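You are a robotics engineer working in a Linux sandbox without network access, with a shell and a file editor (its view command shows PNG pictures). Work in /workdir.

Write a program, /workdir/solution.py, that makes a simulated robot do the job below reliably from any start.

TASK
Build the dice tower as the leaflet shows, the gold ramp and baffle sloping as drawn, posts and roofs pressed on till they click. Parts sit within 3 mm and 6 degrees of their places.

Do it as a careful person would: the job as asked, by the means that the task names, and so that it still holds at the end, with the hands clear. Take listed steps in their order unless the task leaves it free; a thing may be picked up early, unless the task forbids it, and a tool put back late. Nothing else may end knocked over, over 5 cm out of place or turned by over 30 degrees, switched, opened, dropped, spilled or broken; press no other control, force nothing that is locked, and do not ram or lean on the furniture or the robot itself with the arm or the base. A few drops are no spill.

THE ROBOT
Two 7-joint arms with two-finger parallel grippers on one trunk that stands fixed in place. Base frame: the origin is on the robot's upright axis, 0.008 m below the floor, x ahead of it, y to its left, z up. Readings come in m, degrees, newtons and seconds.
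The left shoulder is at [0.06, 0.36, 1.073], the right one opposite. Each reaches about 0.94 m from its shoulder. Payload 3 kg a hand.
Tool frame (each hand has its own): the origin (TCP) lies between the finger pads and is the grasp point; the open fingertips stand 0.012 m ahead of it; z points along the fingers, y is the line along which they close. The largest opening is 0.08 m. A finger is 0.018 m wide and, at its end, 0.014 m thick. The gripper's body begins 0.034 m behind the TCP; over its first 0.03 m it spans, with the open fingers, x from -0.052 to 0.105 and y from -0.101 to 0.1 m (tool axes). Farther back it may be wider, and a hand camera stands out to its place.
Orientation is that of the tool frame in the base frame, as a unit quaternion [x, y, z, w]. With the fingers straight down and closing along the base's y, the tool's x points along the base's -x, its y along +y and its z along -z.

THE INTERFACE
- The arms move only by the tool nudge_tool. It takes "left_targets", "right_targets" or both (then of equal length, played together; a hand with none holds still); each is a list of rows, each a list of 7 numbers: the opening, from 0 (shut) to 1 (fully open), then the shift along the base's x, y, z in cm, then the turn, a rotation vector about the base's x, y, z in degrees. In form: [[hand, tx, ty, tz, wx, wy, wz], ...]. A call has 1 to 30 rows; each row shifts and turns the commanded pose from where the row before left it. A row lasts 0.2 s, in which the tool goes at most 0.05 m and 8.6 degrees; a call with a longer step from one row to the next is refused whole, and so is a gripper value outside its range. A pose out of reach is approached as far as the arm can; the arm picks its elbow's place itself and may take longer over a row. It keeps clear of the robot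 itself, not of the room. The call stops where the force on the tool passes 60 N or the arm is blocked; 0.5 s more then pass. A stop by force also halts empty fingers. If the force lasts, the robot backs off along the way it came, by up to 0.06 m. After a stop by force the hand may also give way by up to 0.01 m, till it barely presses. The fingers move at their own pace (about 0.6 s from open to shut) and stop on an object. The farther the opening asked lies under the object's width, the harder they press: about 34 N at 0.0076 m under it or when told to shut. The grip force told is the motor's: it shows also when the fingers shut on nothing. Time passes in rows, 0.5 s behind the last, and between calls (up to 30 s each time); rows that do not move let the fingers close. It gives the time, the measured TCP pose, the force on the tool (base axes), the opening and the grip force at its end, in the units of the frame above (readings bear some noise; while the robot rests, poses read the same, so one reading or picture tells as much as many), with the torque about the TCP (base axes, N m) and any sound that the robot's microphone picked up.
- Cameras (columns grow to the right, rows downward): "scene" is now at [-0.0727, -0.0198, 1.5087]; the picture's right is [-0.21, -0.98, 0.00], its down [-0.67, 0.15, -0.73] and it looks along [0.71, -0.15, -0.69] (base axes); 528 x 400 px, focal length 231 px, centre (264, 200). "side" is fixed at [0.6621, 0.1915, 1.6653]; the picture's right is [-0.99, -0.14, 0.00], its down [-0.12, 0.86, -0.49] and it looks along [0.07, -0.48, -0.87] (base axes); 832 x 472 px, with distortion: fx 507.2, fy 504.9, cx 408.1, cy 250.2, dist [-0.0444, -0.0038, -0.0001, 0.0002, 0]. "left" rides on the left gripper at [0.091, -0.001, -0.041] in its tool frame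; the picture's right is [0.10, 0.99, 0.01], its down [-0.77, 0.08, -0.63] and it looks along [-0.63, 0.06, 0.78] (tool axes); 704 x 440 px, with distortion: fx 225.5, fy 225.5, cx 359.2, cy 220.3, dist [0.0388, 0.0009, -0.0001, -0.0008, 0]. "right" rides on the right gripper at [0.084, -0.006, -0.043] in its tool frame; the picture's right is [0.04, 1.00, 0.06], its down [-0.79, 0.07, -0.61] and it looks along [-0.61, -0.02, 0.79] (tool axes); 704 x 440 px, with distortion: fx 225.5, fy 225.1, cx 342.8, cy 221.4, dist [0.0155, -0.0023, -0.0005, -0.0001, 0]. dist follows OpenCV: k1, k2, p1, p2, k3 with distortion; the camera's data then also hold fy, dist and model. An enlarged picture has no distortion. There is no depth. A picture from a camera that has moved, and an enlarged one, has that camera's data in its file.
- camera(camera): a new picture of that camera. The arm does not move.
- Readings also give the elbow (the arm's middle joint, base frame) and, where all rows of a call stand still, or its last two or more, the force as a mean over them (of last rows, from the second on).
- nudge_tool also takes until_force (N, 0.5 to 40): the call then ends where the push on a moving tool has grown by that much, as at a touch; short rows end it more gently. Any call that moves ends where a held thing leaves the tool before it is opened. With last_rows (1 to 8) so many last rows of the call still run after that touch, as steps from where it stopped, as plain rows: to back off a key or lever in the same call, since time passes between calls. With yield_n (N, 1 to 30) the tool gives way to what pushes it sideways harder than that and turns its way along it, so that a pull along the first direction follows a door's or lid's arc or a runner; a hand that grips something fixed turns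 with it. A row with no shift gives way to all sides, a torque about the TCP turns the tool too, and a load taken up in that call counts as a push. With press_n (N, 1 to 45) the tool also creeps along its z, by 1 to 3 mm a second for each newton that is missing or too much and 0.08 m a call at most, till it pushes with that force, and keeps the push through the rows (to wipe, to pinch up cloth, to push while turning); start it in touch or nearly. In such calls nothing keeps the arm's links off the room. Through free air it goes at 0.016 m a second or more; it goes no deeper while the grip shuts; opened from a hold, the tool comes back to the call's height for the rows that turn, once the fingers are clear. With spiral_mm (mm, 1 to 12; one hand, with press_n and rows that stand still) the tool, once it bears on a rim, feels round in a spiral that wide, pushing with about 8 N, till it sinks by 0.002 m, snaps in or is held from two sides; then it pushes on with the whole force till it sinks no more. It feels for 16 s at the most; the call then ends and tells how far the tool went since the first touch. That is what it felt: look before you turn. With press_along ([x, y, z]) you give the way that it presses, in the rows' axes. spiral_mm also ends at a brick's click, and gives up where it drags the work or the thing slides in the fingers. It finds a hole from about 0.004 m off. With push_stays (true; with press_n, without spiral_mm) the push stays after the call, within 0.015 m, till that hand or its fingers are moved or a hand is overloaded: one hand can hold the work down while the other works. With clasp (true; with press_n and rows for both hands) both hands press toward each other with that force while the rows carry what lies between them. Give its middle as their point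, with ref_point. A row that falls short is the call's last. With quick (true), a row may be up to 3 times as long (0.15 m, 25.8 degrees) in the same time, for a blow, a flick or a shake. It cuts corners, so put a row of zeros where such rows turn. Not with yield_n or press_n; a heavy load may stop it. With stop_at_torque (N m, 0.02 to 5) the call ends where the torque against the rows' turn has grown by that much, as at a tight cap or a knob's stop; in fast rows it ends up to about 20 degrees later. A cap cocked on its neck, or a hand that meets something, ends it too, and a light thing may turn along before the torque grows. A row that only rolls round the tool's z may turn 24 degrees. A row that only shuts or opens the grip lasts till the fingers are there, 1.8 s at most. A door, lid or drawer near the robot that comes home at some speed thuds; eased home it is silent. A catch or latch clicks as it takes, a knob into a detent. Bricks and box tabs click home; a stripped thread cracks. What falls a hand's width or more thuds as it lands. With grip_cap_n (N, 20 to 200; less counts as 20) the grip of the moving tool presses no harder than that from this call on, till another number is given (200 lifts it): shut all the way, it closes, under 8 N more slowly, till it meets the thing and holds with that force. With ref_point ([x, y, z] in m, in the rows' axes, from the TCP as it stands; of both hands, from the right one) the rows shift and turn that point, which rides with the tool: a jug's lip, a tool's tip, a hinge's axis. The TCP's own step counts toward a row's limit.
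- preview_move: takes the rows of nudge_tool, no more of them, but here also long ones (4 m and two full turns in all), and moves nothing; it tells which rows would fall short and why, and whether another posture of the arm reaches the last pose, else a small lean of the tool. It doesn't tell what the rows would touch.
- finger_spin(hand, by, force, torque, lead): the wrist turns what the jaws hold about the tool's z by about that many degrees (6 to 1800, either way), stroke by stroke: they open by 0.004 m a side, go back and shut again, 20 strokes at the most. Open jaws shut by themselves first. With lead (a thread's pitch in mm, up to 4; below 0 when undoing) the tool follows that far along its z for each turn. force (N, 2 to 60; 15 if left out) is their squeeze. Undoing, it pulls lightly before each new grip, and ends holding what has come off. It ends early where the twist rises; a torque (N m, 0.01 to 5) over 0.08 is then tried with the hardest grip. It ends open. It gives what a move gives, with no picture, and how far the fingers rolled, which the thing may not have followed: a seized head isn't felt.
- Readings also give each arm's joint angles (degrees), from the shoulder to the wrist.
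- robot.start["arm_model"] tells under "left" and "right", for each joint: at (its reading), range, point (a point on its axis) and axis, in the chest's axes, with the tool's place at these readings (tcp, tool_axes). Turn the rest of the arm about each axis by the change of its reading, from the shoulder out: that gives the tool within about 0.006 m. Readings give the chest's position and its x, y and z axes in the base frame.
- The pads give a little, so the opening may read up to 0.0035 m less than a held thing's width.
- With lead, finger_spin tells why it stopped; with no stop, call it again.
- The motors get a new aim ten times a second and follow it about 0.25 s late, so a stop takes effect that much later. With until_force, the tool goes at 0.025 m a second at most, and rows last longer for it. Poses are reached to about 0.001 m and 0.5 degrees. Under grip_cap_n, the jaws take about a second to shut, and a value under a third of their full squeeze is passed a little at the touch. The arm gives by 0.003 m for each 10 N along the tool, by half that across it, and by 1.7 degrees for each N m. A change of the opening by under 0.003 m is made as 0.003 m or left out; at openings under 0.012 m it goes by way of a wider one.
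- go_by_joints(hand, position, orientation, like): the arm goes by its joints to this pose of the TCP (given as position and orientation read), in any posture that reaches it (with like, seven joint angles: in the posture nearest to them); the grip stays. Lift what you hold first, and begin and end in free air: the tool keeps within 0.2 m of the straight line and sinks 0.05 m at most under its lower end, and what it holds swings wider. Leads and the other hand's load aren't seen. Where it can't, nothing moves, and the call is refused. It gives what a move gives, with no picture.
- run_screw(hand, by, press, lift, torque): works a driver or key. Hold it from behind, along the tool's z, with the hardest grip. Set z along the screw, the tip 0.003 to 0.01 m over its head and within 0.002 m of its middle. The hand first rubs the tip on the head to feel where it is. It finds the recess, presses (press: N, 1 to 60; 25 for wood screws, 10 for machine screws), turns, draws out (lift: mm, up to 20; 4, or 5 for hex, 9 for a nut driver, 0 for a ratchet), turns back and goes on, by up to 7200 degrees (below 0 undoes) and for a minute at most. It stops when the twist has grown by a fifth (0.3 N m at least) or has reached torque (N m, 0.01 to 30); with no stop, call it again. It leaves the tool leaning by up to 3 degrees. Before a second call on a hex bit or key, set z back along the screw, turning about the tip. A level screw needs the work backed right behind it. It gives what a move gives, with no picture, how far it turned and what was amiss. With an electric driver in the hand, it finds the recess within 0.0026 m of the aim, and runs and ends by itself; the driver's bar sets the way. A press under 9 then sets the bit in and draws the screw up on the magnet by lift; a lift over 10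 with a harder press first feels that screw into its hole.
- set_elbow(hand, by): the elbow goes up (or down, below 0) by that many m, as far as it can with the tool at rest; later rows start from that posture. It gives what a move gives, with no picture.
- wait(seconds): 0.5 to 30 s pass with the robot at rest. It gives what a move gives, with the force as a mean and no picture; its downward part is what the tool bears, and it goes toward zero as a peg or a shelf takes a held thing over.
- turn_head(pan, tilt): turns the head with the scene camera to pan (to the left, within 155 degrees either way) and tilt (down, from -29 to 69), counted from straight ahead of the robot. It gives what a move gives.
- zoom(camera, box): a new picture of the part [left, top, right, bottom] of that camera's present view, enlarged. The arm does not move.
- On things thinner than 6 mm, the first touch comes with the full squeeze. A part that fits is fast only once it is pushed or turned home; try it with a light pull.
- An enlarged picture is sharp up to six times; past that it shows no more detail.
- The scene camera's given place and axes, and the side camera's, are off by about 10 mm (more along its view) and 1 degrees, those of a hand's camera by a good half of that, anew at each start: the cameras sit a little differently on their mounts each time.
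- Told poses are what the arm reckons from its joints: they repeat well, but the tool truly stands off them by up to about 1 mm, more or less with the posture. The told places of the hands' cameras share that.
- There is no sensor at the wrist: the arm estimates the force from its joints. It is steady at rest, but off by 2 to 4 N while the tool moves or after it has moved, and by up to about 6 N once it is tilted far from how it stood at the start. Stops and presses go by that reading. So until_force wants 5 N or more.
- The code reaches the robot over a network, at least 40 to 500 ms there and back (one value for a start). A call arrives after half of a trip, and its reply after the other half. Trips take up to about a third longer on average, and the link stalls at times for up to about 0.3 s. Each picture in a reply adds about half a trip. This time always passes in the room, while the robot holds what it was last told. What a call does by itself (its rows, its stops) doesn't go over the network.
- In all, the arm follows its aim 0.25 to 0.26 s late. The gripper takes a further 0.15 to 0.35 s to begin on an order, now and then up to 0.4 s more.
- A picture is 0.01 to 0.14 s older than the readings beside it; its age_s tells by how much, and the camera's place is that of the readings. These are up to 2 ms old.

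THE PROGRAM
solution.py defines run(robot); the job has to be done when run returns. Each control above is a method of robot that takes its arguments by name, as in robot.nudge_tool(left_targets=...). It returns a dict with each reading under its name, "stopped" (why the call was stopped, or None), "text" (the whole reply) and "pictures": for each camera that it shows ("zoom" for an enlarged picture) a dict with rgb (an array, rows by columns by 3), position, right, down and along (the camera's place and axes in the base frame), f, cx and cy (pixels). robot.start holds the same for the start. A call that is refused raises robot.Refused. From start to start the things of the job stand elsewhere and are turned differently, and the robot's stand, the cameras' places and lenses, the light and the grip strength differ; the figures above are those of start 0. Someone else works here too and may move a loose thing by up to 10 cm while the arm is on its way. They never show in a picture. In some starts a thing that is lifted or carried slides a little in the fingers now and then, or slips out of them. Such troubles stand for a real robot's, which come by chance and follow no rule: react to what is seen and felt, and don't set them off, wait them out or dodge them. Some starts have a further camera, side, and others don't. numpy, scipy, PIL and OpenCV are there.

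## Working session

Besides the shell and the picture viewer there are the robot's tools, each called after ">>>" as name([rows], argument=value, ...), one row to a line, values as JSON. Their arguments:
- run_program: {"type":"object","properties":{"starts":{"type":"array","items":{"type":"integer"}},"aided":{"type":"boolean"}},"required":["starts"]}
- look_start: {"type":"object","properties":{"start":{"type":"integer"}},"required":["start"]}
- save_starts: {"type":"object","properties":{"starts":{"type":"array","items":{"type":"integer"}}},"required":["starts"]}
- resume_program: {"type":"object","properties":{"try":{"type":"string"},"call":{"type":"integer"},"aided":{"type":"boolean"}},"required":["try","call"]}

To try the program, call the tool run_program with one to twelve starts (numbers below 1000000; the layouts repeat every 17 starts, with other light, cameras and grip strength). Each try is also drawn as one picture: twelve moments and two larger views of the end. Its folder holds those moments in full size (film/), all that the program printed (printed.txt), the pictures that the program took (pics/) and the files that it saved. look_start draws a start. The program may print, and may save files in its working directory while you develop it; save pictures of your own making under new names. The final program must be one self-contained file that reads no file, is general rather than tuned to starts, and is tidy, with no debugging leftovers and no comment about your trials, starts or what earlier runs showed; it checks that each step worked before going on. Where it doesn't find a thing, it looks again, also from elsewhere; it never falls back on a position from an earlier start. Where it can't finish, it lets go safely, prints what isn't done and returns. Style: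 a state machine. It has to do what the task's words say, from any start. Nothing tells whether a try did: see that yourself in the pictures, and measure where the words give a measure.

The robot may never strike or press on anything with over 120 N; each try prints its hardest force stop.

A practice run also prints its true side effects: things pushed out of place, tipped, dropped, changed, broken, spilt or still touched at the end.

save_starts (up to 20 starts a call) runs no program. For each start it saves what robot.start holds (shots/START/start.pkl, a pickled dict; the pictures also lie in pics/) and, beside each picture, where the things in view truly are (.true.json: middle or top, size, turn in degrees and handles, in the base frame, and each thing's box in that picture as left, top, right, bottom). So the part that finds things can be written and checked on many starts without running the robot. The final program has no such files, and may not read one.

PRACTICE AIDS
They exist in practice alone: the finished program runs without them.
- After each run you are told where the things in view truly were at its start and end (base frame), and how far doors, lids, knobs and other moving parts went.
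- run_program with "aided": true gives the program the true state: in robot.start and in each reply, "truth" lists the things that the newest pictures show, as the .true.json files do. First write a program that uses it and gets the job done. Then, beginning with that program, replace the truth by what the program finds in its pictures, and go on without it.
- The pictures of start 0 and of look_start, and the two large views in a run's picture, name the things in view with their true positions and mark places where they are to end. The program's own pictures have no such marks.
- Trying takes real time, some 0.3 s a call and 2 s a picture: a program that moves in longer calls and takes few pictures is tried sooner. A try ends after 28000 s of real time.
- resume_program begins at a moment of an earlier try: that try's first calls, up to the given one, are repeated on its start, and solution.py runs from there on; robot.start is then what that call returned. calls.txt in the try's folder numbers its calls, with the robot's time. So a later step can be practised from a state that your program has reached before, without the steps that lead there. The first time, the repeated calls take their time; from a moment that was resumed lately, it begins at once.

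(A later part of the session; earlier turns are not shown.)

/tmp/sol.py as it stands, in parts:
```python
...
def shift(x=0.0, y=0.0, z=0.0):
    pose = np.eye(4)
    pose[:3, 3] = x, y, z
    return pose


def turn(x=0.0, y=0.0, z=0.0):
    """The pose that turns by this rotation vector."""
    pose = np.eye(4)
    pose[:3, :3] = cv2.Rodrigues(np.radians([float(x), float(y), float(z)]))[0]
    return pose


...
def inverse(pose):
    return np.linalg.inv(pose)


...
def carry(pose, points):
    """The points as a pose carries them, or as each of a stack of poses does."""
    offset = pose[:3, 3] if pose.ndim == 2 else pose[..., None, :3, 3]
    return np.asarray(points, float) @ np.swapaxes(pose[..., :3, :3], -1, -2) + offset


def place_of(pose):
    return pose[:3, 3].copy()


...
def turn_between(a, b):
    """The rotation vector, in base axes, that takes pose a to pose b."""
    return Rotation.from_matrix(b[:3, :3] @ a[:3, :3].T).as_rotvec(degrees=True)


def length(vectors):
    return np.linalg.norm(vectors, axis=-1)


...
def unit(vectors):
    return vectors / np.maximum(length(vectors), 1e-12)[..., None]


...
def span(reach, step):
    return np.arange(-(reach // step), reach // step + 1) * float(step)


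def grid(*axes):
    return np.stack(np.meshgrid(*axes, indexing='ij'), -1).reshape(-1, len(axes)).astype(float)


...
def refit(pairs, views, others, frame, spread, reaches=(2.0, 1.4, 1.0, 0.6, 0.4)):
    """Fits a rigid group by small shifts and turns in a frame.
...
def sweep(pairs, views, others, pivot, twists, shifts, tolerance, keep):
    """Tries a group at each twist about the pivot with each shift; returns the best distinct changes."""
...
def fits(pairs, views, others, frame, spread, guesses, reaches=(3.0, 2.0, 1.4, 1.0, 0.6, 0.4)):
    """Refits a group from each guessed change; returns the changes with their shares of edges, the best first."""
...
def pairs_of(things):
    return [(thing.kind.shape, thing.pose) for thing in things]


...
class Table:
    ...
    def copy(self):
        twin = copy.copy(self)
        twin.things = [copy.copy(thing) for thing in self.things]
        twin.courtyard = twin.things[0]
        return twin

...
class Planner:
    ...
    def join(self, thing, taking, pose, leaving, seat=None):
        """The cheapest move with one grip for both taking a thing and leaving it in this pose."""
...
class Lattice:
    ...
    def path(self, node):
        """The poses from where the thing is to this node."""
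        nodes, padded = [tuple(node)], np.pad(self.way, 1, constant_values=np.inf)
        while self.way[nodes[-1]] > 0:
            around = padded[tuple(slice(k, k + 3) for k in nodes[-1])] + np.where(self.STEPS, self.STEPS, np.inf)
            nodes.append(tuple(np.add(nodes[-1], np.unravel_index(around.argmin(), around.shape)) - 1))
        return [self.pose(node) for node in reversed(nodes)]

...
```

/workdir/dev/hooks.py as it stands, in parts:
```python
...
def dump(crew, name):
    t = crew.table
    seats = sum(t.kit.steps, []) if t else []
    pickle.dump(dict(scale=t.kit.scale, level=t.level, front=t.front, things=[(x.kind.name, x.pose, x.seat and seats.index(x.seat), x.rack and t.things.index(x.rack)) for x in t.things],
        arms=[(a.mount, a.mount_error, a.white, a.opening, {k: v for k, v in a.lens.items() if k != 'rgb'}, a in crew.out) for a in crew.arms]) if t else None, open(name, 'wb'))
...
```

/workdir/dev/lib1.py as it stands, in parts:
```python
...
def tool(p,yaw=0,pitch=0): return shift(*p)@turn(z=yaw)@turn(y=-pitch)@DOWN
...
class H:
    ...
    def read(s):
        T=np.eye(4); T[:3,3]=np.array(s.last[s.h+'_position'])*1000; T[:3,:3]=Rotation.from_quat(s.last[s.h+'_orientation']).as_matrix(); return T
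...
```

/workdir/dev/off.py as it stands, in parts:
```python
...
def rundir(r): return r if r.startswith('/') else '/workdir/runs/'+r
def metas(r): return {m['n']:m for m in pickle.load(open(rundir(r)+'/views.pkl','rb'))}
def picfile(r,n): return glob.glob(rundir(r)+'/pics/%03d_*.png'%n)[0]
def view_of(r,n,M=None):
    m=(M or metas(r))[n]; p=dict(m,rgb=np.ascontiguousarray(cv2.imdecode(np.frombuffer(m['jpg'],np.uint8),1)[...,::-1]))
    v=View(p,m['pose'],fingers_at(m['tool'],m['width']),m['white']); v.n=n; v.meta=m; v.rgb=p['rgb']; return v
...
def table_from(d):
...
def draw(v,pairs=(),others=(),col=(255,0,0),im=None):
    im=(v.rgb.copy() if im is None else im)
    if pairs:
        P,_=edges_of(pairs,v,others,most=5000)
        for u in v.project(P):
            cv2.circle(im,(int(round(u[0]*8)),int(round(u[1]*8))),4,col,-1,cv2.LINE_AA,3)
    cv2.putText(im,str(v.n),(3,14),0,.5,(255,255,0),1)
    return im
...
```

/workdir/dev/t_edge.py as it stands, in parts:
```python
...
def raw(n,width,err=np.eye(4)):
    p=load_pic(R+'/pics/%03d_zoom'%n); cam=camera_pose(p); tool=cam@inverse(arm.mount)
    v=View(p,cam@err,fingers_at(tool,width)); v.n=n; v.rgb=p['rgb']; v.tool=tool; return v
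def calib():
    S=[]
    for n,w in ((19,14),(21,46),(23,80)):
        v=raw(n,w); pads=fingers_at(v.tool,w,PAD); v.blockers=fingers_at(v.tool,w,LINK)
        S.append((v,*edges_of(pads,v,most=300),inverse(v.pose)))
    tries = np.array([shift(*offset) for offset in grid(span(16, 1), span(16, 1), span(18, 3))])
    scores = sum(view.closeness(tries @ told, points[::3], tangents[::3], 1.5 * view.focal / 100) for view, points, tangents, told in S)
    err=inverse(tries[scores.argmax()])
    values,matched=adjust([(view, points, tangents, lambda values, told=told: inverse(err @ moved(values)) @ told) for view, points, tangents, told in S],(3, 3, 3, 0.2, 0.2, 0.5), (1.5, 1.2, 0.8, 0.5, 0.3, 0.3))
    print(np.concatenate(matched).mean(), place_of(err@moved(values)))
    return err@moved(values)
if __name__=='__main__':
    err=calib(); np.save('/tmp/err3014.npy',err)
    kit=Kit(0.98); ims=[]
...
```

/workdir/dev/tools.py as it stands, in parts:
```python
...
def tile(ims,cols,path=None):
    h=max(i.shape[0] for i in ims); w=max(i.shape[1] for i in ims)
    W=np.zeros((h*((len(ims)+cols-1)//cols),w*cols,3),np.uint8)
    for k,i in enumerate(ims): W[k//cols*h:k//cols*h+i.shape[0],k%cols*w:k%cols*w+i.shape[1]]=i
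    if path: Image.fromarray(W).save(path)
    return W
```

View /tmp/v.png

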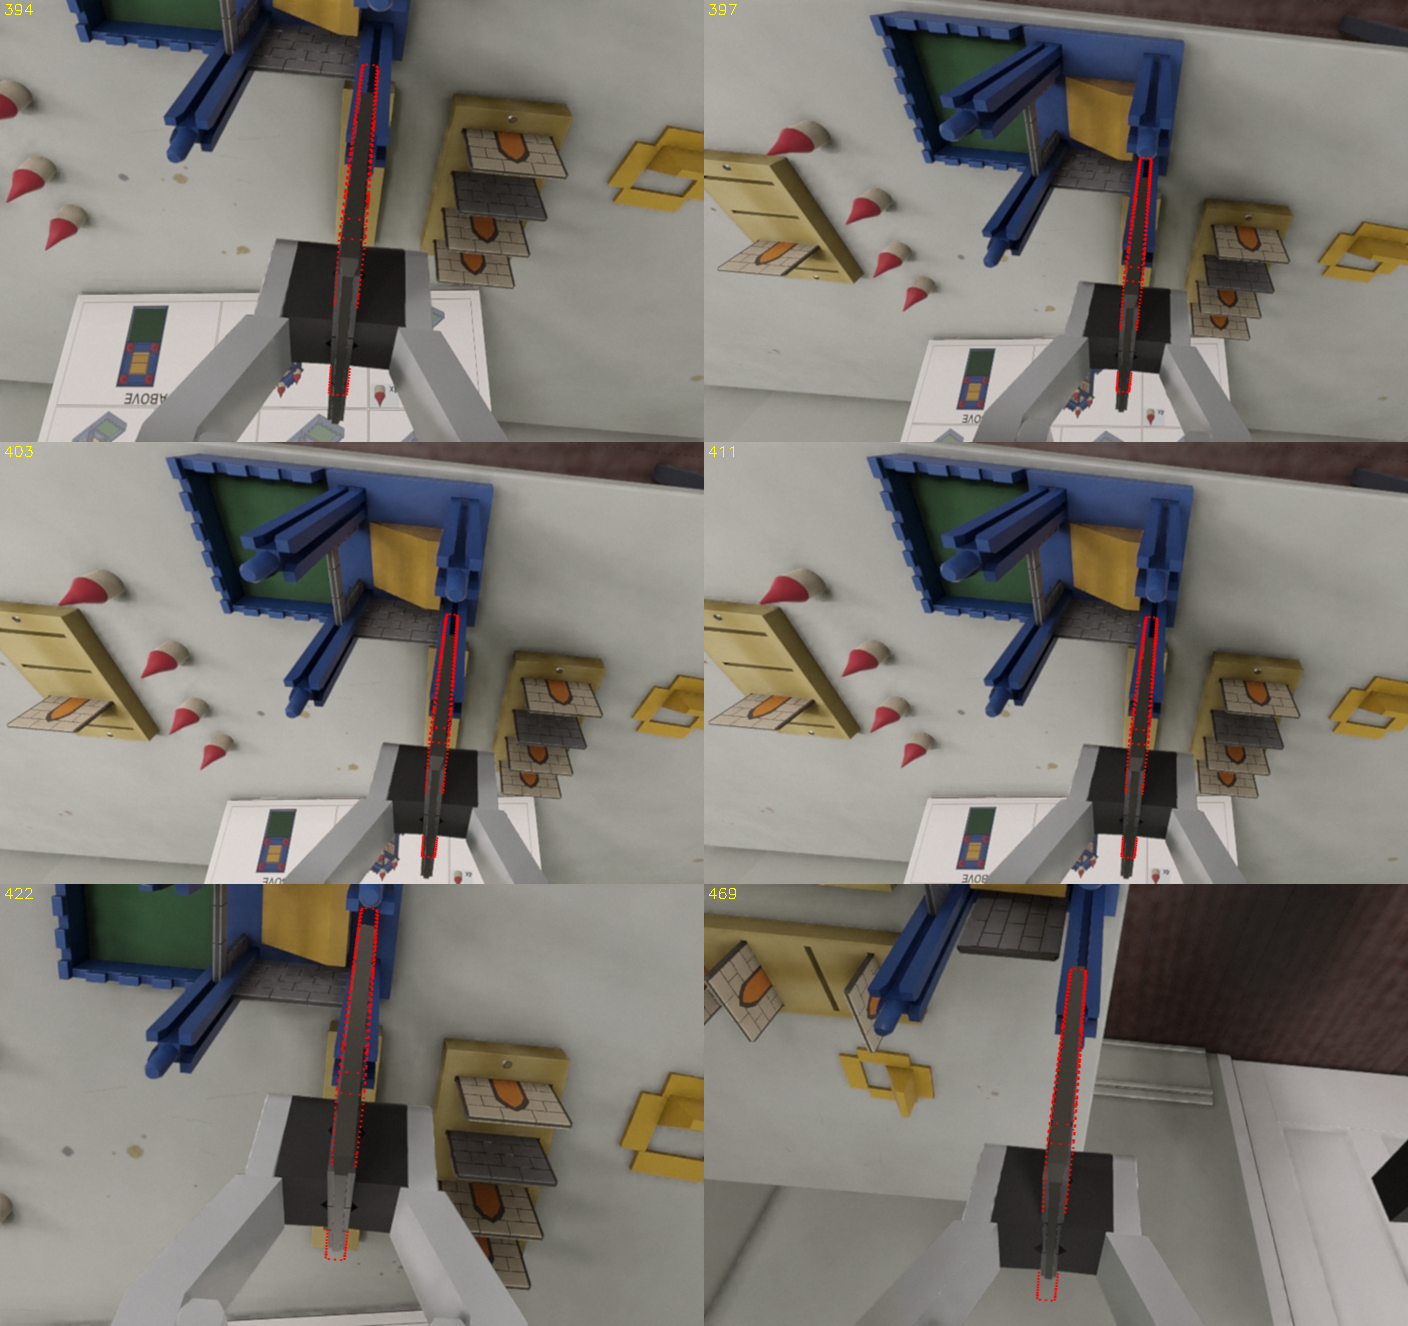

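```bash
cd /workdir && cat > dev/t_edge2.py <<'EOF'
from t_edge import *
def stressing(self, way, times):
    twin = copy.copy(self)
    counts = np.where(abs(self.tangents @ way) > 0.9, times, 1)
    for name in ('points', 'tangents', 'face_a', 'face_b', 'smooth', 'hollow', 'drawn'):
        setattr(twin, name, np.repeat(getattr(self, name), counts, 0))
    return twin
def held(shape,pose,tool,views,others=()):
    pairs,pads=[(shape,pose)],tool@PADS
    downs = np.array([way * depth for way in (-UP, pads[:3, 2]) for depth in range(2, 25)])
    anywhere = grid(span(14, 1), [0], span(20, 1)) @ pads[:3, :3].T
    swings = [turn(*angle * pads[:3, 1]) for angle in span(24, 1.5)]
    found = [refit(pairs, views, others, pads, AS_GRIPPED)]
    for twists, shifts, spread in (([np.eye(4)], downs, AS_GRIPPED), (swings, anywhere, SLID)):
        guesses = sweep(pairs, views, (), place_of(pads), twists, shifts, 1.2, 3)
        found.append(fits(pairs, views, others, pads, spread, guesses, (1.4, 1.0, 0.6, 0.4))[0])
    return found
def txt(found,tool):
    pads=tool@PADS; out=[]
    for c,s in found:
        L=inverse(pads)@c@pads; out.append('%.2f(%5.1f %5.1f %5.1f)'%(s,L[0,3],L[2,3],turn_between(np.eye(4),L)[1]))
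    return ' '.join(out)
if __name__=='__main__':
    err=np.load('/tmp/err3014.npy'); kit=Kit(.98); ims=[]
    for ns,lean in (((394,),0),((397,398),0),((403,404),0),((411,412),0),((422,),0),((469,),10)):
        V=[raw(n,3.5,err) for n in ns]; tool=V[0].tool
        pose=min([tool@inverse(g.pose) for g in kit.plain.grips if g.width<5 and abs(abs(g.pose[2,0])-np.sin(np.radians(lean)))<.01],key=tilt_of)
        for k in (1,12,25):
            f=held(stressing(kit.plain.shape,[1,0,0],k),pose,tool,V); print(ns,k,txt(f,tool),carry(f[2][0]@pose,kit.plain.shape.middle))
        ims.append(draw(V[0],[(kit.plain.shape,f[2][0]@pose)]))
    tile(ims,2,'/tmp/v.png')
EOF
cd dev && python3 t_edge2.py; ls ../runs/*/views.pkl | tr '\n' ' ' | sed 's/..\/runs\///g; s/\/views.pkl//g'
```

```text
(394,) 1 0.59( -0.0  -0.0   0.0) 0.62( -0.1   5.0  -0.0) 0.78( -6.4   1.0 -10.0) [ 621.35 -101.54  928.74]
(394,) 12 0.49( -0.0  -0.2  -0.2) 0.53(  0.1   2.0  -0.3) 0.83( -6.6  -2.7  -0.4) [ 618.61 -101.16  932.23]
(394,) 25 0.43( -0.0  -0.2  -0.2) 0.43( -0.2   6.2   0.3) 0.79( -6.5  -2.7  -0.3) [ 618.57 -101.15  932.25]
(397, 398) 1 0.67( -0.5  -0.1  -0.1) 0.61( -0.2   2.0  -0.0) 0.88( -4.2   3.5 -16.1) [614.06 -99.49 906.42]
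(397, 398) 12 0.60( -0.5  -0.5   0.3) 0.50( -0.2   6.6  -0.1) 0.86( -9.2   0.0   1.5) [613.71 -99.51 909.18]
(397, 398) 25 0.54( -0.5  -0.6   0.4) 0.46( -0.9   8.3  -0.8) 0.84( -9.3   0.2   1.6) [613.81 -99.52 909.03]
(403, 404) 1 0.59( -0.2   0.1  -0.0) 0.60( -0.2   2.0  -0.0) 0.91( -6.6   4.1 -12.6) [ 620.16 -101.18  907.66]
(403, 404) 12 0.50( -0.7  -0.5   0.2) 0.49(  0.2   8.1   0.1) 0.87( -6.5  -1.2  -3.8) [ 617.46 -100.82  912.63]
(403, 404) 25 0.41( -0.8  -0.5   0.2) 0.46( -1.1  11.1  -0.7) 0.83( -6.5  -1.2  -3.8) [ 617.44 -100.82  912.64]
(411, 412) 1 0.67( -0.2  -0.0  -0.0) 0.63( -0.2   2.0  -0.0) 0.91( -3.4   4.1 -18.4) [ 619.86 -100.73  908.27]
(411, 412) 12 0.54( -0.7  -0.5   0.2) 0.51( -0.2  11.2  -0.3) 0.86( -6.7  -1.0  -3.6) [ 618.77 -100.65  912.55]
(411, 412) 25 0.44( -0.7  -0.5   0.2) 0.46( -0.2  11.4  -0.6) 0.82( -5.5  -2.3  -4.4) [ 617.79 -100.5   913.85]
(422,) 1 0.76(  0.0   0.1   0.0) 0.77( -0.8   1.8  -0.0) 0.86( -7.6   2.2   4.7) [610.89 -98.96 929.85]
(422,) 12 0.61(  0.2   0.1   0.0) 0.68( -0.1   8.5  -0.2) 0.82( -5.8  -1.8  11.2) [608.6  -98.65 935.1 ]
(422,) 25 0.51(  0.2   0.1   0.0) 0.65( -1.1   2.2   0.1) 0.86( -4.3  -4.0  20.6) [605.5  -98.24 939.29]
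(469,) 1 0.90( -0.1   0.1  -0.1) 0.88( -0.1   2.1  -0.0) 0.90( -3.8   1.8  -0.9) [ 571.88 -126.51  928.23]
(469,) 12 0.76( -0.1  -0.0  -0.2) 0.67(  0.1   2.3  -0.1) 0.72( -2.9   4.1  -6.2) [ 572.02 -125.45  925.89]
(469,) 25 0.72( -0.1  -0.0  -0.2) 0.52(  3.7  21.8   0.0) 0.71( -8.9  10.2  12.5) [ 572.18 -124.19  921.23]
012_start0 012_start26 013_start0 013_start1 013_start10 013_start11 013_start12 013_start2 013_start3 013_start4 013_start5 013_start6 013_start7 013_start8 014_start0 015_start0 015_start5 015_start6 015_start9 016_start1 016_start10 016_start11 016_start12 016_start13 016_start14 016_start15 016_start16 016_start2 016_start3 016_start7 016_start8 017_start16 018_start0 018_start14 018_start3 018_start8 019_start16 019_start2 019_start4 019_start8 020_start1 020_start10 020_start12 020_start13 020_start15 020_start2 020_start5 020_start7 021_start20 021_start22 021_start23 021_start24 021_start25 021_start27 021_start28 021_start29 021_start30 021_start31 021_start32 021_start43 023_start1 023_start11 023_start12 023_start13 023_start3 023_start6 023_start7 023_start9 024_start1 024_start11 024_start12 025_start13 026_start12 027_start12 027_start6 027_start9 029_start2007 029_start2010 030_start2007 031_start2010 032_start2012 032_start2013 032_start2014 032_start2015 032_start2016 032_start2017 032_start2018 032_start2021 032_start2024 032_start2026 039_start2012 
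```

```bash
cd /workdir && cat runs/042_start3014/printed.txt | head -20; cat runs/042_start3014/solution.py | head -20; python3 - <<'EOF'
from PIL import Image
out=Image.new('RGB',(4*300,1100))
for i,(n,b) in enumerate(((394,(300,70,400,437)),(397,(385,150,465,443)),(422,(300,20,400,387)),(469,(310,60,410,427)))):
    im=Image.open('/workdir/runs/040_start3014/pics/%03d_zoom.png'%n).convert('RGB').crop(b).resize((300,1100),Image.BICUBIC).point(lambda v:min(255,int(v*2)))
    out.paste(im,(i*300,0))
out.save('/tmp/v.png')
EOF
```

```text
[0.612, -0.1001, 0.9502] [0.069, 0.998, -0.001, 0.001] 0.0035
Traceback (most recent call last):
  File "solution.py", line 6, in run
    if t['middle'][2] > 0.86: print(t)
       ~^^^^^^^^^^
KeyError: 'middle'
def run(robot):
    s = robot.start
    print(s['right_position'], s['right_orientation'], s['right_width'])
    r = robot.zoom(camera='right', box=[200, 150, 500, 400])
    for t in r['truth']:
        if t['middle'][2] > 0.86: print(t)
    robot.camera(camera='scene')
```

View /tmp/v.png

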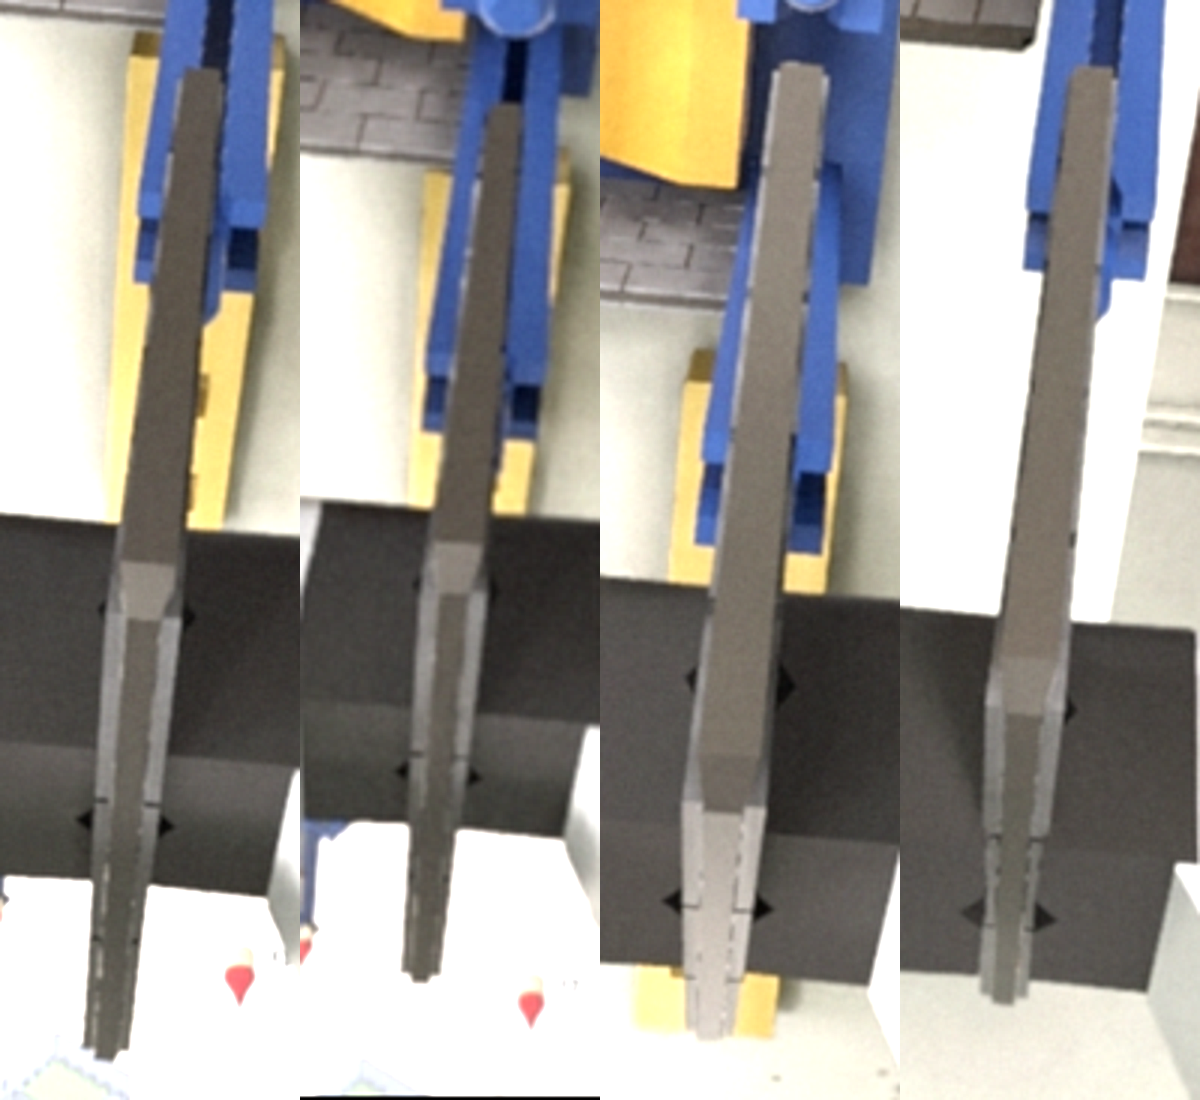

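```bash
cd /workdir && sed -i "s/t\['middle'\]/t['centre']/" solution.py && cat solution.py
```

```text
def run(robot):
    s = robot.start
    print(s['right_position'], s['right_orientation'], s['right_width'])
    r = robot.zoom(camera='right', box=[200, 150, 500, 400])
    for t in r['truth']:
        if t['centre'][2] > 0.86: print(t)
    robot.camera(camera='scene')
```

>>> resume_program(try="040_start3014", call=350, aided=true)

```text
start 3014: the program ran to its end; ended at 768 s after 2 calls; force stops 0; side effects: keep low1 is still touched; picture: runs/044_start3014/film.png
truly, at the start (base frame, m): tower courtyard middle [0.741, -0.26, 0.764], turned -90.0 degrees; dice ramp middle [0.885, 0.114, 0.765], turned -77.0 degrees; gate wall middle [0.79, -0.5, 0.777], turned -98.0 degrees; window wall middle [0.814, -0.029, 0.777], turned 82.0 degrees; plain wall middle [0.707, -0.488, 0.777], turned 82.0 degrees; window wall middle [0.856, -0.034, 0.777], turned -98.0 degrees; plain wall middle [0.665, -0.482, 0.777], turned 82.0 degrees; window wall middle [0.749, -0.494, 0.777], turned -98.0 degrees; plain wall middle [0.772, -0.023, 0.777], turned 82.0 degrees; window wall middle [0.73, -0.017, 0.777], turned -98.0 degrees; dice baffle middle [0.782, 0.118, 0.764], turned -103.0 degrees; battlement crown middle [0.642, -0.658, 0.759], turned -137.0 degrees; grooved post middle [0.717, -0.116, 0.815], turned -98.0 degrees; grooved post middle [0.758, -0.122, 0.815], turned -98.0 degrees; grooved post middle [0.8, -0.128, 0.815], turned -98.0 degrees; grooved post middle [0.842, -0.133, 0.815], turned -98.0 degrees
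truly, at the end (base frame, m): tower courtyard middle [0.601, -0.178, 0.764], turned -8.0 degrees; dice ramp middle [0.607, -0.136, 0.776], turned -8.0 degrees; gate wall middle [0.602, -0.172, 0.789], turned 172.0 degrees; window wall middle [0.814, -0.029, 0.777], turned 82.0 degrees; plain wall middle [0.617, -0.101, 0.933], turned -8.0 degrees; window wall middle [0.856, -0.034, 0.777], turned -98.0 degrees; plain wall middle [0.644, -0.141, 0.789], turned 82.0 degrees; window wall middle [0.749, -0.494, 0.777], turned -98.0 degrees; plain wall middle [0.772, -0.023, 0.777], turned 82.0 degrees; window wall middle [0.73, -0.017, 0.777], turned -98.0 degrees; dice baffle middle [0.782, 0.118, 0.764], turned -103.0 degrees; battlement crown middle [0.642, -0.658, 0.759], turned -137.0 degrees; grooved post middle [0.648, -0.104, 0.817], turned -98.0 degrees; grooved post middle [0.639, -0.177, 0.817], turned -8.0 degrees; grooved post middle [0.576, -0.094, 0.817], turned -8.0 degrees; grooved post middle [0.566, -0.167, 0.817], turned -8.0 degrees
[0.612, -0.1001, 0.9502] [0.069, 0.998, -0.001, 0.001] 0.0035
{'name': 'plain wall', 'centre': [0.617, -0.101, 0.933], 'size': [0.064, 0.004, 0.048], 'yaw': -8.0, 'tilt': 0, 'foot_top_z': [0.909, 0.957]}
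```

```bash
cd /workdir && cat > /tmp/sl.py <<'EOF'
import re,glob,numpy as np
num=lambda s:np.array([float(x) for x in s.split()])
tot=0
for f in sorted(glob.glob('runs/0[123]*/log.txt')):
    cur='';seen=False
    for l in open(f):
        if ' TAKE ' in l: cur=l.strip()[12:75]; seen=False; tot+=1
        m=re.search(r'(in hand|aim: hand) \[([^\]]*)\].*vs truth \[([^\]]*)\] yaw (\S+) tilt (\S+)/(\S+)',l)
        if m and not seen:
            h,d=num(m[2]),num(m[3])
            if np.linalg.norm(h[[0,2]])>2.5 or np.linalg.norm(d)>2.6 or abs(h[4])>3 or abs(float(m[5])-float(m[6]))>3:
                if 'roof' in cur and np.linalg.norm(h[[0,2]])<2.5 and abs(h[4])<3: continue
                print(f[5:-8].replace('_start',':'),l[1:5],re.sub(r' cost.*','',cur),'| h',h[[0,2,4]].round(1),'d',d,'tilt',m[5],m[6]); seen=True
print(tot)
EOF
python3 /tmp/sl.py | awk '{print substr($0,1,150)}' | tail -70
```

```text
015:0 362  TAKE plain wall by right width 64 lean -15 | h [-2.   1.1 -4.5] d [ 0.4  4.6 -1.6] tilt 0 4.4
015:9 328  TAKE plain wall by right width 66 lean -30 | h [-2.3  1.6  1.6] d [-0.4  0.1 -0.9] tilt 1 0.5
015:9 350  TAKE plain wall by left width 66 lean -45 | h [ 2.2 -0.2 -2. ] d [-0.4 -0.3  3.2] tilt 0 1.7
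015:9 513  TAKE window wall by right width 66 lean +15 | h [-2.   1.5  2.1] d [ 0.6 -0.2  0.5] tilt 1 0.9
016:1 179  TAKE post by left width 18 lean +5 | h [0.  0.2 0.1] d [-0.1 -1.6 13.8] tilt 0 0.0
016:10 435  TAKE window wall by left width 4 lean +0 | h [-3.8  4.1  2.8] d [-0.3 -2.  -2.5] tilt 0 2.9
016:11 399  TAKE plain wall by left width 4 lean +0 | h [-1.   1.5 -1.1] d [-2.2 -1.  -1.1] tilt 1 0.2
016:13 445  TAKE window wall by left width 4 lean +0 | h [ 1.6  1.4 13.2] d [0.  7.  0.4] tilt 1 13.1
016:16 249  TAKE gate wall by right width 4 lean +0 | h [-0.6  0.4  0.3] d [0.7 0.2 5.5] tilt 0 0.3
016:16 543  TAKE window wall by right width 4 lean +10 | h [ 2.1 -0.7 -0.1] d [ 0.8 -3.   0.7] tilt 1 0.6
016:7  90  TAKE ramp by right width 46 lean -16 | h [0.4 0.5 0.2] d [ 0.2 -1.6  1.8] tilt 4 0.4
016:7 631  TAKE window wall by right width 4 lean +0 | h [-4.   5.7 -8.3] d [ 3.3  5.5 -5.5] tilt 0 8.2
016:8 259  TAKE gate wall by right width 4 lean +0 | h [0.3 0.8 0.2] d [ 0.  -0.3  5.3] tilt 0 0.1
019:16 112  TAKE ramp by left width 46 lean +8 | h [-0.3  2.7  4. ] d [ 0.4 -0.3  0.8] tilt 3 4.2
019:2 535  TAKE window wall by right width 63 lean +15 | h [-0.4  6.7 -0.3] d [-0.5  0.3 -0.2] tilt 1 0.3
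021:22 303  TAKE plain wall by right width 4 lean +10 | h [1.2 3.3 0.2] d [-0.2 -0.9 -2.6] tilt 0 0.1
021:22 414  TAKE window wall by right width 4 lean +20 | h [2.9 9.  0.1] d [-0.3 -0.7 -9.4] tilt 0 0.2
021:23 146  TAKE post by right width 18 lean +0 | h [-0.4 13.  -0. ] d [-0.2 -0.1  1.1] tilt 0 0.4
021:24  91  TAKE ramp by right width 47 lean +8 | h [-0.2  0.5  0.6] d [0.2 0.8 2.5] tilt 0 0.5
021:24 141  TAKE post by right width 17 lean +0 | h [-0.6 -0.1 -0.3] d [-0.1  0.3  2.6] tilt 1 0.3
021:24 166  TAKE post by right width 17 lean +0 | h [-0.4  0.4 -0.1] d [-0.5  0.9  2.8] tilt 0 0.3
021:24 264  TAKE plain wall by right width 4 lean +0 | h [-0.5 16.6  0. ] d [  0.8   0.  -14.1] tilt 0 0.1
021:24 374  TAKE window wall by right width 4 lean +0 | h [ 0.1 10.   0.3] d [ 1.2  0.6 -7.6] tilt 1 0.4
021:24 410  TAKE window wall by right width 4 lean +0 | h [-0.5  0.  -0.1] d [-0.4  0.6  2.6] tilt 0 0.2
021:27 357  TAKE plain wall by left width 4 lean +0 | h [-0.2  7.9  0.4] d [ 0.5  1.2 -6.8] tilt 0 0.5
021:27 450  TAKE window wall by left width 4 lean +0 | h [ 0.2 10.   0. ] d [ 0.7  1.9 -8.2] tilt 0 0.2
021:29 405  TAKE window wall by right width 4 lean +0 | h [ 0.   7.1 -0.1] d [ 0.4 -0.1  0.2] tilt 0 0.3
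021:29 432  TAKE window wall by left width 4 lean +10 | h [0.  2.6 0.1] d [-0.2 -0.5  0.9] tilt 1 0.1
021:29 462  TAKE window wall by left width 62 lean +20 | h [-0.6 -0.2 -0.1] d [-0.6  1.7  1.9] tilt 0 0.3
021:30 418  TAKE window wall by left width 4 lean +0 | h [-0.2  7.4  0.1] d [ 0.2  0.2 -6.1] tilt 0 0.2
021:31 197  TAKE post by right width 17 lean +15 | h [ 6.  21.   0.3] d [0.4 0.4 0.4] tilt 0 0.2
021:32 505  TAKE crown by right width 6 lean +0 | h [0.3 6.3 0. ] d [ 0.8 -0.9  0.7] tilt 0 0.4
023:1 365  TAKE post by left width 18 lean +45 | h [2.5 6.3 0.2] d [ 0.9 -2.6 -5.4] tilt 0 0.1
023:1 803  TAKE gate wall by left width 64 lean -60 | h [-4.5  5.6  7. ] d [ 2.8 -1.3 -2.4] tilt 1 7.2
023:1 932  TAKE gate wall by left width 64 lean +80 | h [-0.5 -1.   0.2] d [0.5 2.2 1.4] tilt 90 90.0
023:7 108  TAKE post by right width 17 lean +0 | h [ 0.1 19.3  0. ] d [ 0.7 -1.  -0.2] tilt 0 0.2
023:9 340  TAKE post by right width 18 lean +90 | h [ 0.2 -1.6  0.4] d [-10.7   7.1   0.3] tilt 90 90.0
024:1  88   | h [-2.6 -3.9 -0.2] d [-0.5  0.1  0.8] tilt 90 90.1
024:11  83   | h [-3.5 -4.7 -0.3] d [ 0.1 -1.4 -1.1] tilt 90 89.6
024:12  84   | h [-2.3 -2.7 -0.4] d [-0.3 -1.  -0.1] tilt 90 90.1
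026:12 422  TAKE plain wall by right width 62 lean +15 | h [ 4.7 -2.7 -6.8] d [ 0.1 -1.4  0.4] tilt 5 7.0
032:2012 383  TAKE ramp by left width 50 lean +16 | h [-1.8 -3.5  1.5] d [-0.5 -1.4  1.2] tilt 0 1.6
032:2016 241  TAKE post by left width 17 lean +0 | h [-0.7 -4.2 -0.1] d [-0.2 -0.5  0.7] tilt 0 0.3
032:2016 373  TAKE plain wall by right width 4 lean +0 | h [ 0.   4.8 -0.3] d [ 0.9 -0.3 -3.9] tilt 0 0.6
032:2017 353  TAKE plain wall by left width 62 lean +0 | h [ 4.6 -3.4 -1.1] d [-0.3  1.9  0.6] tilt 1 1.2
032:2017 478  TAKE window wall by right width 4 lean +0 | h [-0.2  5.7  0.2] d [ 0.3 -0.5  0.6] tilt 0 0.1
032:2018 264  TAKE post by left width 31 lean +81 | h [-0.2 -4.8 -0. ] d [ -20.1 -153.8  115.1] tilt 0 108.2
032:2021 248  TAKE post by right width 18 lean -85 | h [-0.2 -4.9 -8.2] d [0.3 1.  2. ] tilt 97 98.3
032:2021 331  TAKE post by right width 18 lean +15 | h [ 3.6 13.6  0. ] d [0.7 0.8 0.4] tilt 0 0.2
032:2021 709  TAKE window wall by left width 65 lean -75 | h [ 0.2 -4.5 -0.6] d [-0.1  0.1  0.4] tilt 91 90.3
032:2024 533  TAKE window wall by right width 65 lean +90 | h [ 3.  -1.2  1.5] d [ 0.5 -0.6  1.5] tilt 90 91.3
960
```

```bash
cd /workdir && cat dev/t_hand.py; grep -n -A14 'TAKE plain wall' runs/032_start2016/log.txt | head -40 | cut -c1-200
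```

```text
exec(open('/workdir/dev/off.py').read())
import re
np.set_printoptions(precision=1,floatmode='fixed',sign=' ')
def six(T): return np.r_[place_of(T), turn_between(np.eye(4), T)]
rows=[]
for r in sys.argv[2:]:
    M=metas(r); L=open(rundir(r)+'/log.txt').read()
    for blk in re.split(r'\] TAKE ',L)[1:]:
        m=re.match(r'([\w ]+) by (\w+) width (\d+) lean (\S+).*?\[ *(\d+) +\d+s\] +in hand',blk,re.S)
        if not m or not re.search(sys.argv[1],m[1]): continue
        n=int(m[5]); v=view_of(r,n,M); t=table_from(M[n]['table']); w=max(t.things,key=lambda x:x.pose[2,3]); pads=M[n]['tool']@PADS
        s=''
        for spread in ((2,.2,2,.2,3,.4),(.25,.12,.25,.12,.2,.15)):
            c,share=refit(pairs_of([w]),[v],(),pads,spread); foot=(place_of(c@w.pose)-place_of(w.pose))
            s+='  %s foot %4.1f %4.1f %.2f'%(six(inverse(pads)@c@pads)[[0,1,2,4,5]],foot@unit(pads[:3,0]*[1,1,0]),foot[2],share)
        rows.append('%-5s%3s %3s %s %s:%d'%(m[1].split()[-1][:5],m[3],m[4],m[2][0],r[9:],n)+s)
print('\n'.join(sorted(rows)))
176:[330 1363s] TAKE plain wall by left width 4 lean +0 cost 0.4 [ -0. -35.   0.]
177-[332 1368s]   sight plain wall [-0.03  0.62  0.13 -0.05] 0.71 [0.7] vs truth [-0.2 -0.4  1.3] yaw -0.2 tilt 0/0.0
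178-[334 1371s]   sight plain wall [ 0.04 -0.35 -0.26 -0.02] 0.74 [0.74] vs truth [-0.1 -0.8  1. ] yaw -0.2 tilt 0/0.0
179-[338 1375s]   grasped width 2.7/3.7 [-0.18 -0.   -0.31  0.   -0.06  0.  ] [-0.5  0.3 -0.3]
180-[341 1384s]   in hand [-0.36 -0.55  0.06  0.04 -0.08 -0.  ] [0.66, 0.67, 0.69] w 2.7 vs truth [-0.2 -0.6  0.9] yaw -0.2 tilt 0/0.3
181-[342 1387s]   sight courtyard [-0.6   0.01  0.14 -0.05] 0.79 [0.8] vs truth [-0.9 -0.1  1.6] yaw 0.3 tilt 0/0.0
182-[345 1395s]   aim: hand [-0.27 -0.37 -0.04  0.08 -0.1  -0.  ] tower [ 0.09 -0.11 -0.1   0.04 -0.01  0.04] [0.72, 0.73, 0.72, 0.79] vs truth [-0.7 -0.6  0.5] yaw 0.2 tilt 0/0.3
183-[346 1398s]    {'until_force': 16} free at [  0.29   0.62 113.92  -0.01  -0.25  -0.18] F [-0.5  0.7 -0.8] w 2.7 
184-[347 1399s]    {'until_force': 16} free at [ -0.38  -0.38 113.63  -0.05   0.32  -0.18] F [-0.3  0.9 -1.1] w 2.7 
185-[348 1400s]    {'until_force': 16} free at [ -0.14   0.6  113.43  -0.05   0.32  -0.18] F [ 0.3  1.5 -1.3] w 2.7 
186-[349 1401s]    {'until_force': 16} free at [  0.32  -0.4  113.42   0.    -0.09   0.4 ] F [-0.7  0.7  0.1] w 2.7 
187-[350 1402s]    {'until_force': 16} free at [  0.39  -0.37 113.32  -0.08  -0.16   0.4 ] F [-0.7  0.7  0.2] w 2.7 
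188-[350 1402s]   steered 5 [ 0.43 -0.39 -0.33] [-0.06 -0.17  0.4 ]
189-[352 1417s]    ! stopped in row 18 (left hand): the force on the tool changed by as much as was asked; 
190-[352 1417s]    {'until_force': 8} STOP at [ 0.08 -0.66 22.32 -0.16 -0.07 -0.18] F [-0.1  0.2 -0.3] w 2.7 
--
193:[357 1426s] TAKE plain wall by right width 4 lean +0 cost 0.4 [35. -0.  0.]
194-[360 1433s]   sight plain wall [-0.35 -0.04 -0.09  0.  ] 0.68 [0.68] vs truth [ 0.3 -0.3  0.8] yaw -0.3 tilt 0/0.0
195-[362 1436s]   sight plain wall [0.14 0.17 0.42 0.18] 0.7 [0.72] vs truth [ 0.4 -0.1  1.3] yaw -0.1 tilt 0/0.0
196-[366 1440s]   grasped width 2.7/3.7 [ 0.01  0.    0.02 -0.   -0.32 -0.  ] [1.2 0.6 0.6]
197-[369 1451s]   in hand [ 0.62  0.16  0.35 -0.01 -0.36  0.  ] [0.69, 0.7, 0.7] w 2.7 vs truth [ 0.1 -0.6  0.6] yaw 0.1 tilt 0/0.4
198-[370 1455s]   sight courtyard [ 0.21  0.39  0.1  -0.14] 0.74 [0.73] vs truth [-0.3 -0.3  1.7] yaw 0.2 tilt 0/0.0
199-[373 1465s]   aim: hand [ 0.05  0.18  4.81  0.08 -0.26 -0.  ] tower [ 0.06 -0.02 -0.06 -0.03  0.02 -0.01] [0.67, 0.74, 0.72, 0.77] vs truth [ 0.9 -0.3 -3.9] yaw 0.1 tilt 0/0.6
200-[374 1467s]    {'until_force': 16} free at [ -0.04  -0.13 114.47  -0.28   0.05  -0.06] F [0.5 0.  1.1] w 2.7 
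201-[374 1467s]   steered 1 [-0.07 -0.02  0.81] [ 0.01  0.28 -0.06]
202-[376 1478s]    {'until_force': 8} free at [-0.49  0.09 22.17 -0.16  0.04 -0.06] F [ 0.6  0.  -0.3] w 2.7 
203-[380 1485s]   sight plain wall [-0.26  0.01 -0.09 -0.02] 0.72 [0.75] vs truth [-0.2 -0.3  1. ] yaw 0.2 tilt 0/0.0
204-[381 1487s]   seated plain wall [0.84] vs truth [-0.2 -0.3  1. ] yaw 0.2 tilt 0/0.0
205:[381 1487s] TAKE plain wall by left width 4 lean +0 cost 2.3 [ 0. 35.  0.]
206-[384 1493s]   sight plain wall [0.18 0.16 0.36 0.06] 0.77 [0.77] vs truth [-0.2 -0.2  1.4] yaw -0.2 tilt 0/0.0
207-[386 1496s]   sight plain wall [-0.23 -0.35  0.04 -0.  ] 0.75 [0.77] vs truth [-0.4 -0.5  1.4] yaw -0.2 tilt 0/0.0
208-[392 1500s]   grasped width 2.7/3.7 [ 0.54 -0.    0.69 -0.   -0.26  0.  ] [-1.4  0.5  0.1]
209-[395 1510s]   in hand [-0.15 -0.31  2.42  0.08 -0.33 -0.  ] [0.64, 0.72, 0.76] w 2.7 vs truth [-0.5 -1.  -0.7] yaw 0.2 tilt 0/0.3
210-[396 1514s]   sight courtyard [-0.49 -0.47  0.15  0.22] 0.71 [0.72] vs truth [-0.9 -0.1  1.8] yaw 0.4 tilt 0/0.0
211-[399 1522s]   aim: hand [ 0.66 -0.24  0.93  0.03 -0.3  -0.  ] tower [ 0.21 -0.47  0.03 -0.02  0.03 -0.05] [0.79, 0.77, 0.77, 0.75] vs truth [-0.3 -0.8  0.9] yaw -0.3 tilt 0/0.2
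212-[400 1525s]    {'until_force': 16} free at [  1.4   -0.72 113.79  -0.22  -0.41  -0.09] F [ 0.6 -1.6  0.6] w 2.7 
213-[401 1526s]    {'until_force': 16} free at [ -0.1   -0.38 113.59  -0.05  -0.26  -0.09] F [-1.  -1.  -0.7] w 2.7 
214-[402 1527s]    {'until_force': 16} free at [ -0.43   0.92 113.19   0.06   0.14  -0.02] F [ 0.6  0.1 -0.8] w 2.7 
215-[403 1528s]    {'until_force': 16} free at [ -0.39  -0.2  113.49   0.06   0.14  -0.02] F [ 0.2  1.  -1.1] w 2.7 
216-[404 1529s]    {'until_force': 16} free at [ -0.39  -0.2  113.39   0.06   0.14  -0.02] F [ 0.1  1.  -1.2] w 2.7 
```

```bash
cd /workdir && cat > dev/t_edge3.py <<'EOF'
from off import *
import re
from multiprocessing import Pool
def stressing(self, way, times):
    twin = copy.copy(self)
    counts = np.where(abs(self.tangents @ way) > 0.9, times, 1)
    for name in ('points', 'tangents', 'face_a', 'face_b', 'smooth', 'hollow', 'drawn'):
        setattr(twin, name, np.repeat(getattr(self, name), counts, 0))
    return twin
SHIFTED=(2,0.12,2,0.08,0.2,0)
def held(shape,pose,tool,views,others=()):
    pairs,pads=[(shape,pose)],tool@PADS
    downs = np.array([way * depth for way in (-UP, pads[:3, 2]) for depth in range(2, 25)])
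    near = grid(span(9, .7), [0], span(9, .7)) @ pads[:3, :3].T
    anywhere = grid(span(14, 1), [0], span(20, 1)) @ pads[:3, :3].T
    swings = [turn(*angle * pads[:3, 1]) for angle in span(24, 1.5)]
    found = [refit(pairs, views, others, pads, AS_GRIPPED)]
    for twists, shifts, spread in (([np.eye(4)], downs, AS_GRIPPED),([np.eye(4)], near, SHIFTED), (swings, anywhere, SLID)):
        guesses = sweep(pairs, views, (), place_of(pads), twists, shifts, 1.2, 3)
        found.append(fits(pairs, views, others, pads, spread, guesses, (1.4, 1.0, 0.6, 0.4))[0])
    return found
def one(r):
    M=metas(r); L=open(rundir(r)+'/log.txt').read(); rows=[]; rng=np.random.default_rng(len(L))
    for blk in re.split(r'\] TAKE ',L)[1:]:
        m=re.match(r'([\w ]+) by (\w+) width (\d+) lean (\S+).*?\[ *(\d+) +\d+s\] +in hand.*?\[ *(\d+) +\d+s\] +aim',blk,re.S)
        if not m or not re.search(sys.argv[1],m[1]+' '+m[3]+';'): continue
        n,a=int(m[5]),int(m[6]); t=table_from(M[n]['table']); w=max(t.things,key=lambda x:x.pose[2,3]); g=inverse(M[n]['tool'])@w.pose
        tool=M[a]['tool']; pads=tool@PADS; V=[view_of(r,k,M) for k in (a-1,a)]; others=pairs_of(table_from(M[a]['table']).tower); pose=tool@g
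        mid=carry(pose,w.kind.shape.middle); tr=min((np.array(x['centre'])*1000 for k in (a-1,a) for x in M[k]['truth']),key=lambda c:length(c-mid))
        ang=rng.uniform(0,6.3); d=rng.uniform(3,7)*np.array([np.cos(ang),0,np.sin(ang)])
        for k in eval(sys.argv[2]):
            sh=stressing(w.kind.shape,g[1,:3],k)
            for off in (0*d,d):
                p0=pads@shift(*off)@inverse(pads); res=[]
                for c,s in held(sh,p0@pose,tool,V,others):
                    Lc=inverse(pads)@c@p0@pads; foot=(place_of(c@p0@pose)-place_of(pose))
                    res.append((s,foot@unit(pads[:3,0]*[1,1,0]),foot[2],turn_between(np.eye(4),Lc)[1]))
                rows.append(dict(r=r,n=a,kind=m[1],k=k,off=off,res=np.array(res),true=np.array([(tr-mid)@unit(pads[:3,0]*[1,1,0]),(tr-mid)[2]])))
    return rows
if __name__=='__main__':
    runs=[os.path.basename(x) for p in sys.argv[4:] for x in sorted(glob.glob('/workdir/runs/'+p+'*'))]
    with Pool(2,maxtasksperchild=1) as P: rows=sum(P.map(one,runs,1),[])
    pickle.dump(rows,open(sys.argv[3],'wb')); print(len(rows))
EOF
cd dev && time python3 t_edge3.py 'wall 4;' '(1,6,14)' /tmp/edge.pkl 032 021
```

```text
690
real	7m30.830s
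user	14m6.536s
sys	0m5.865s
```

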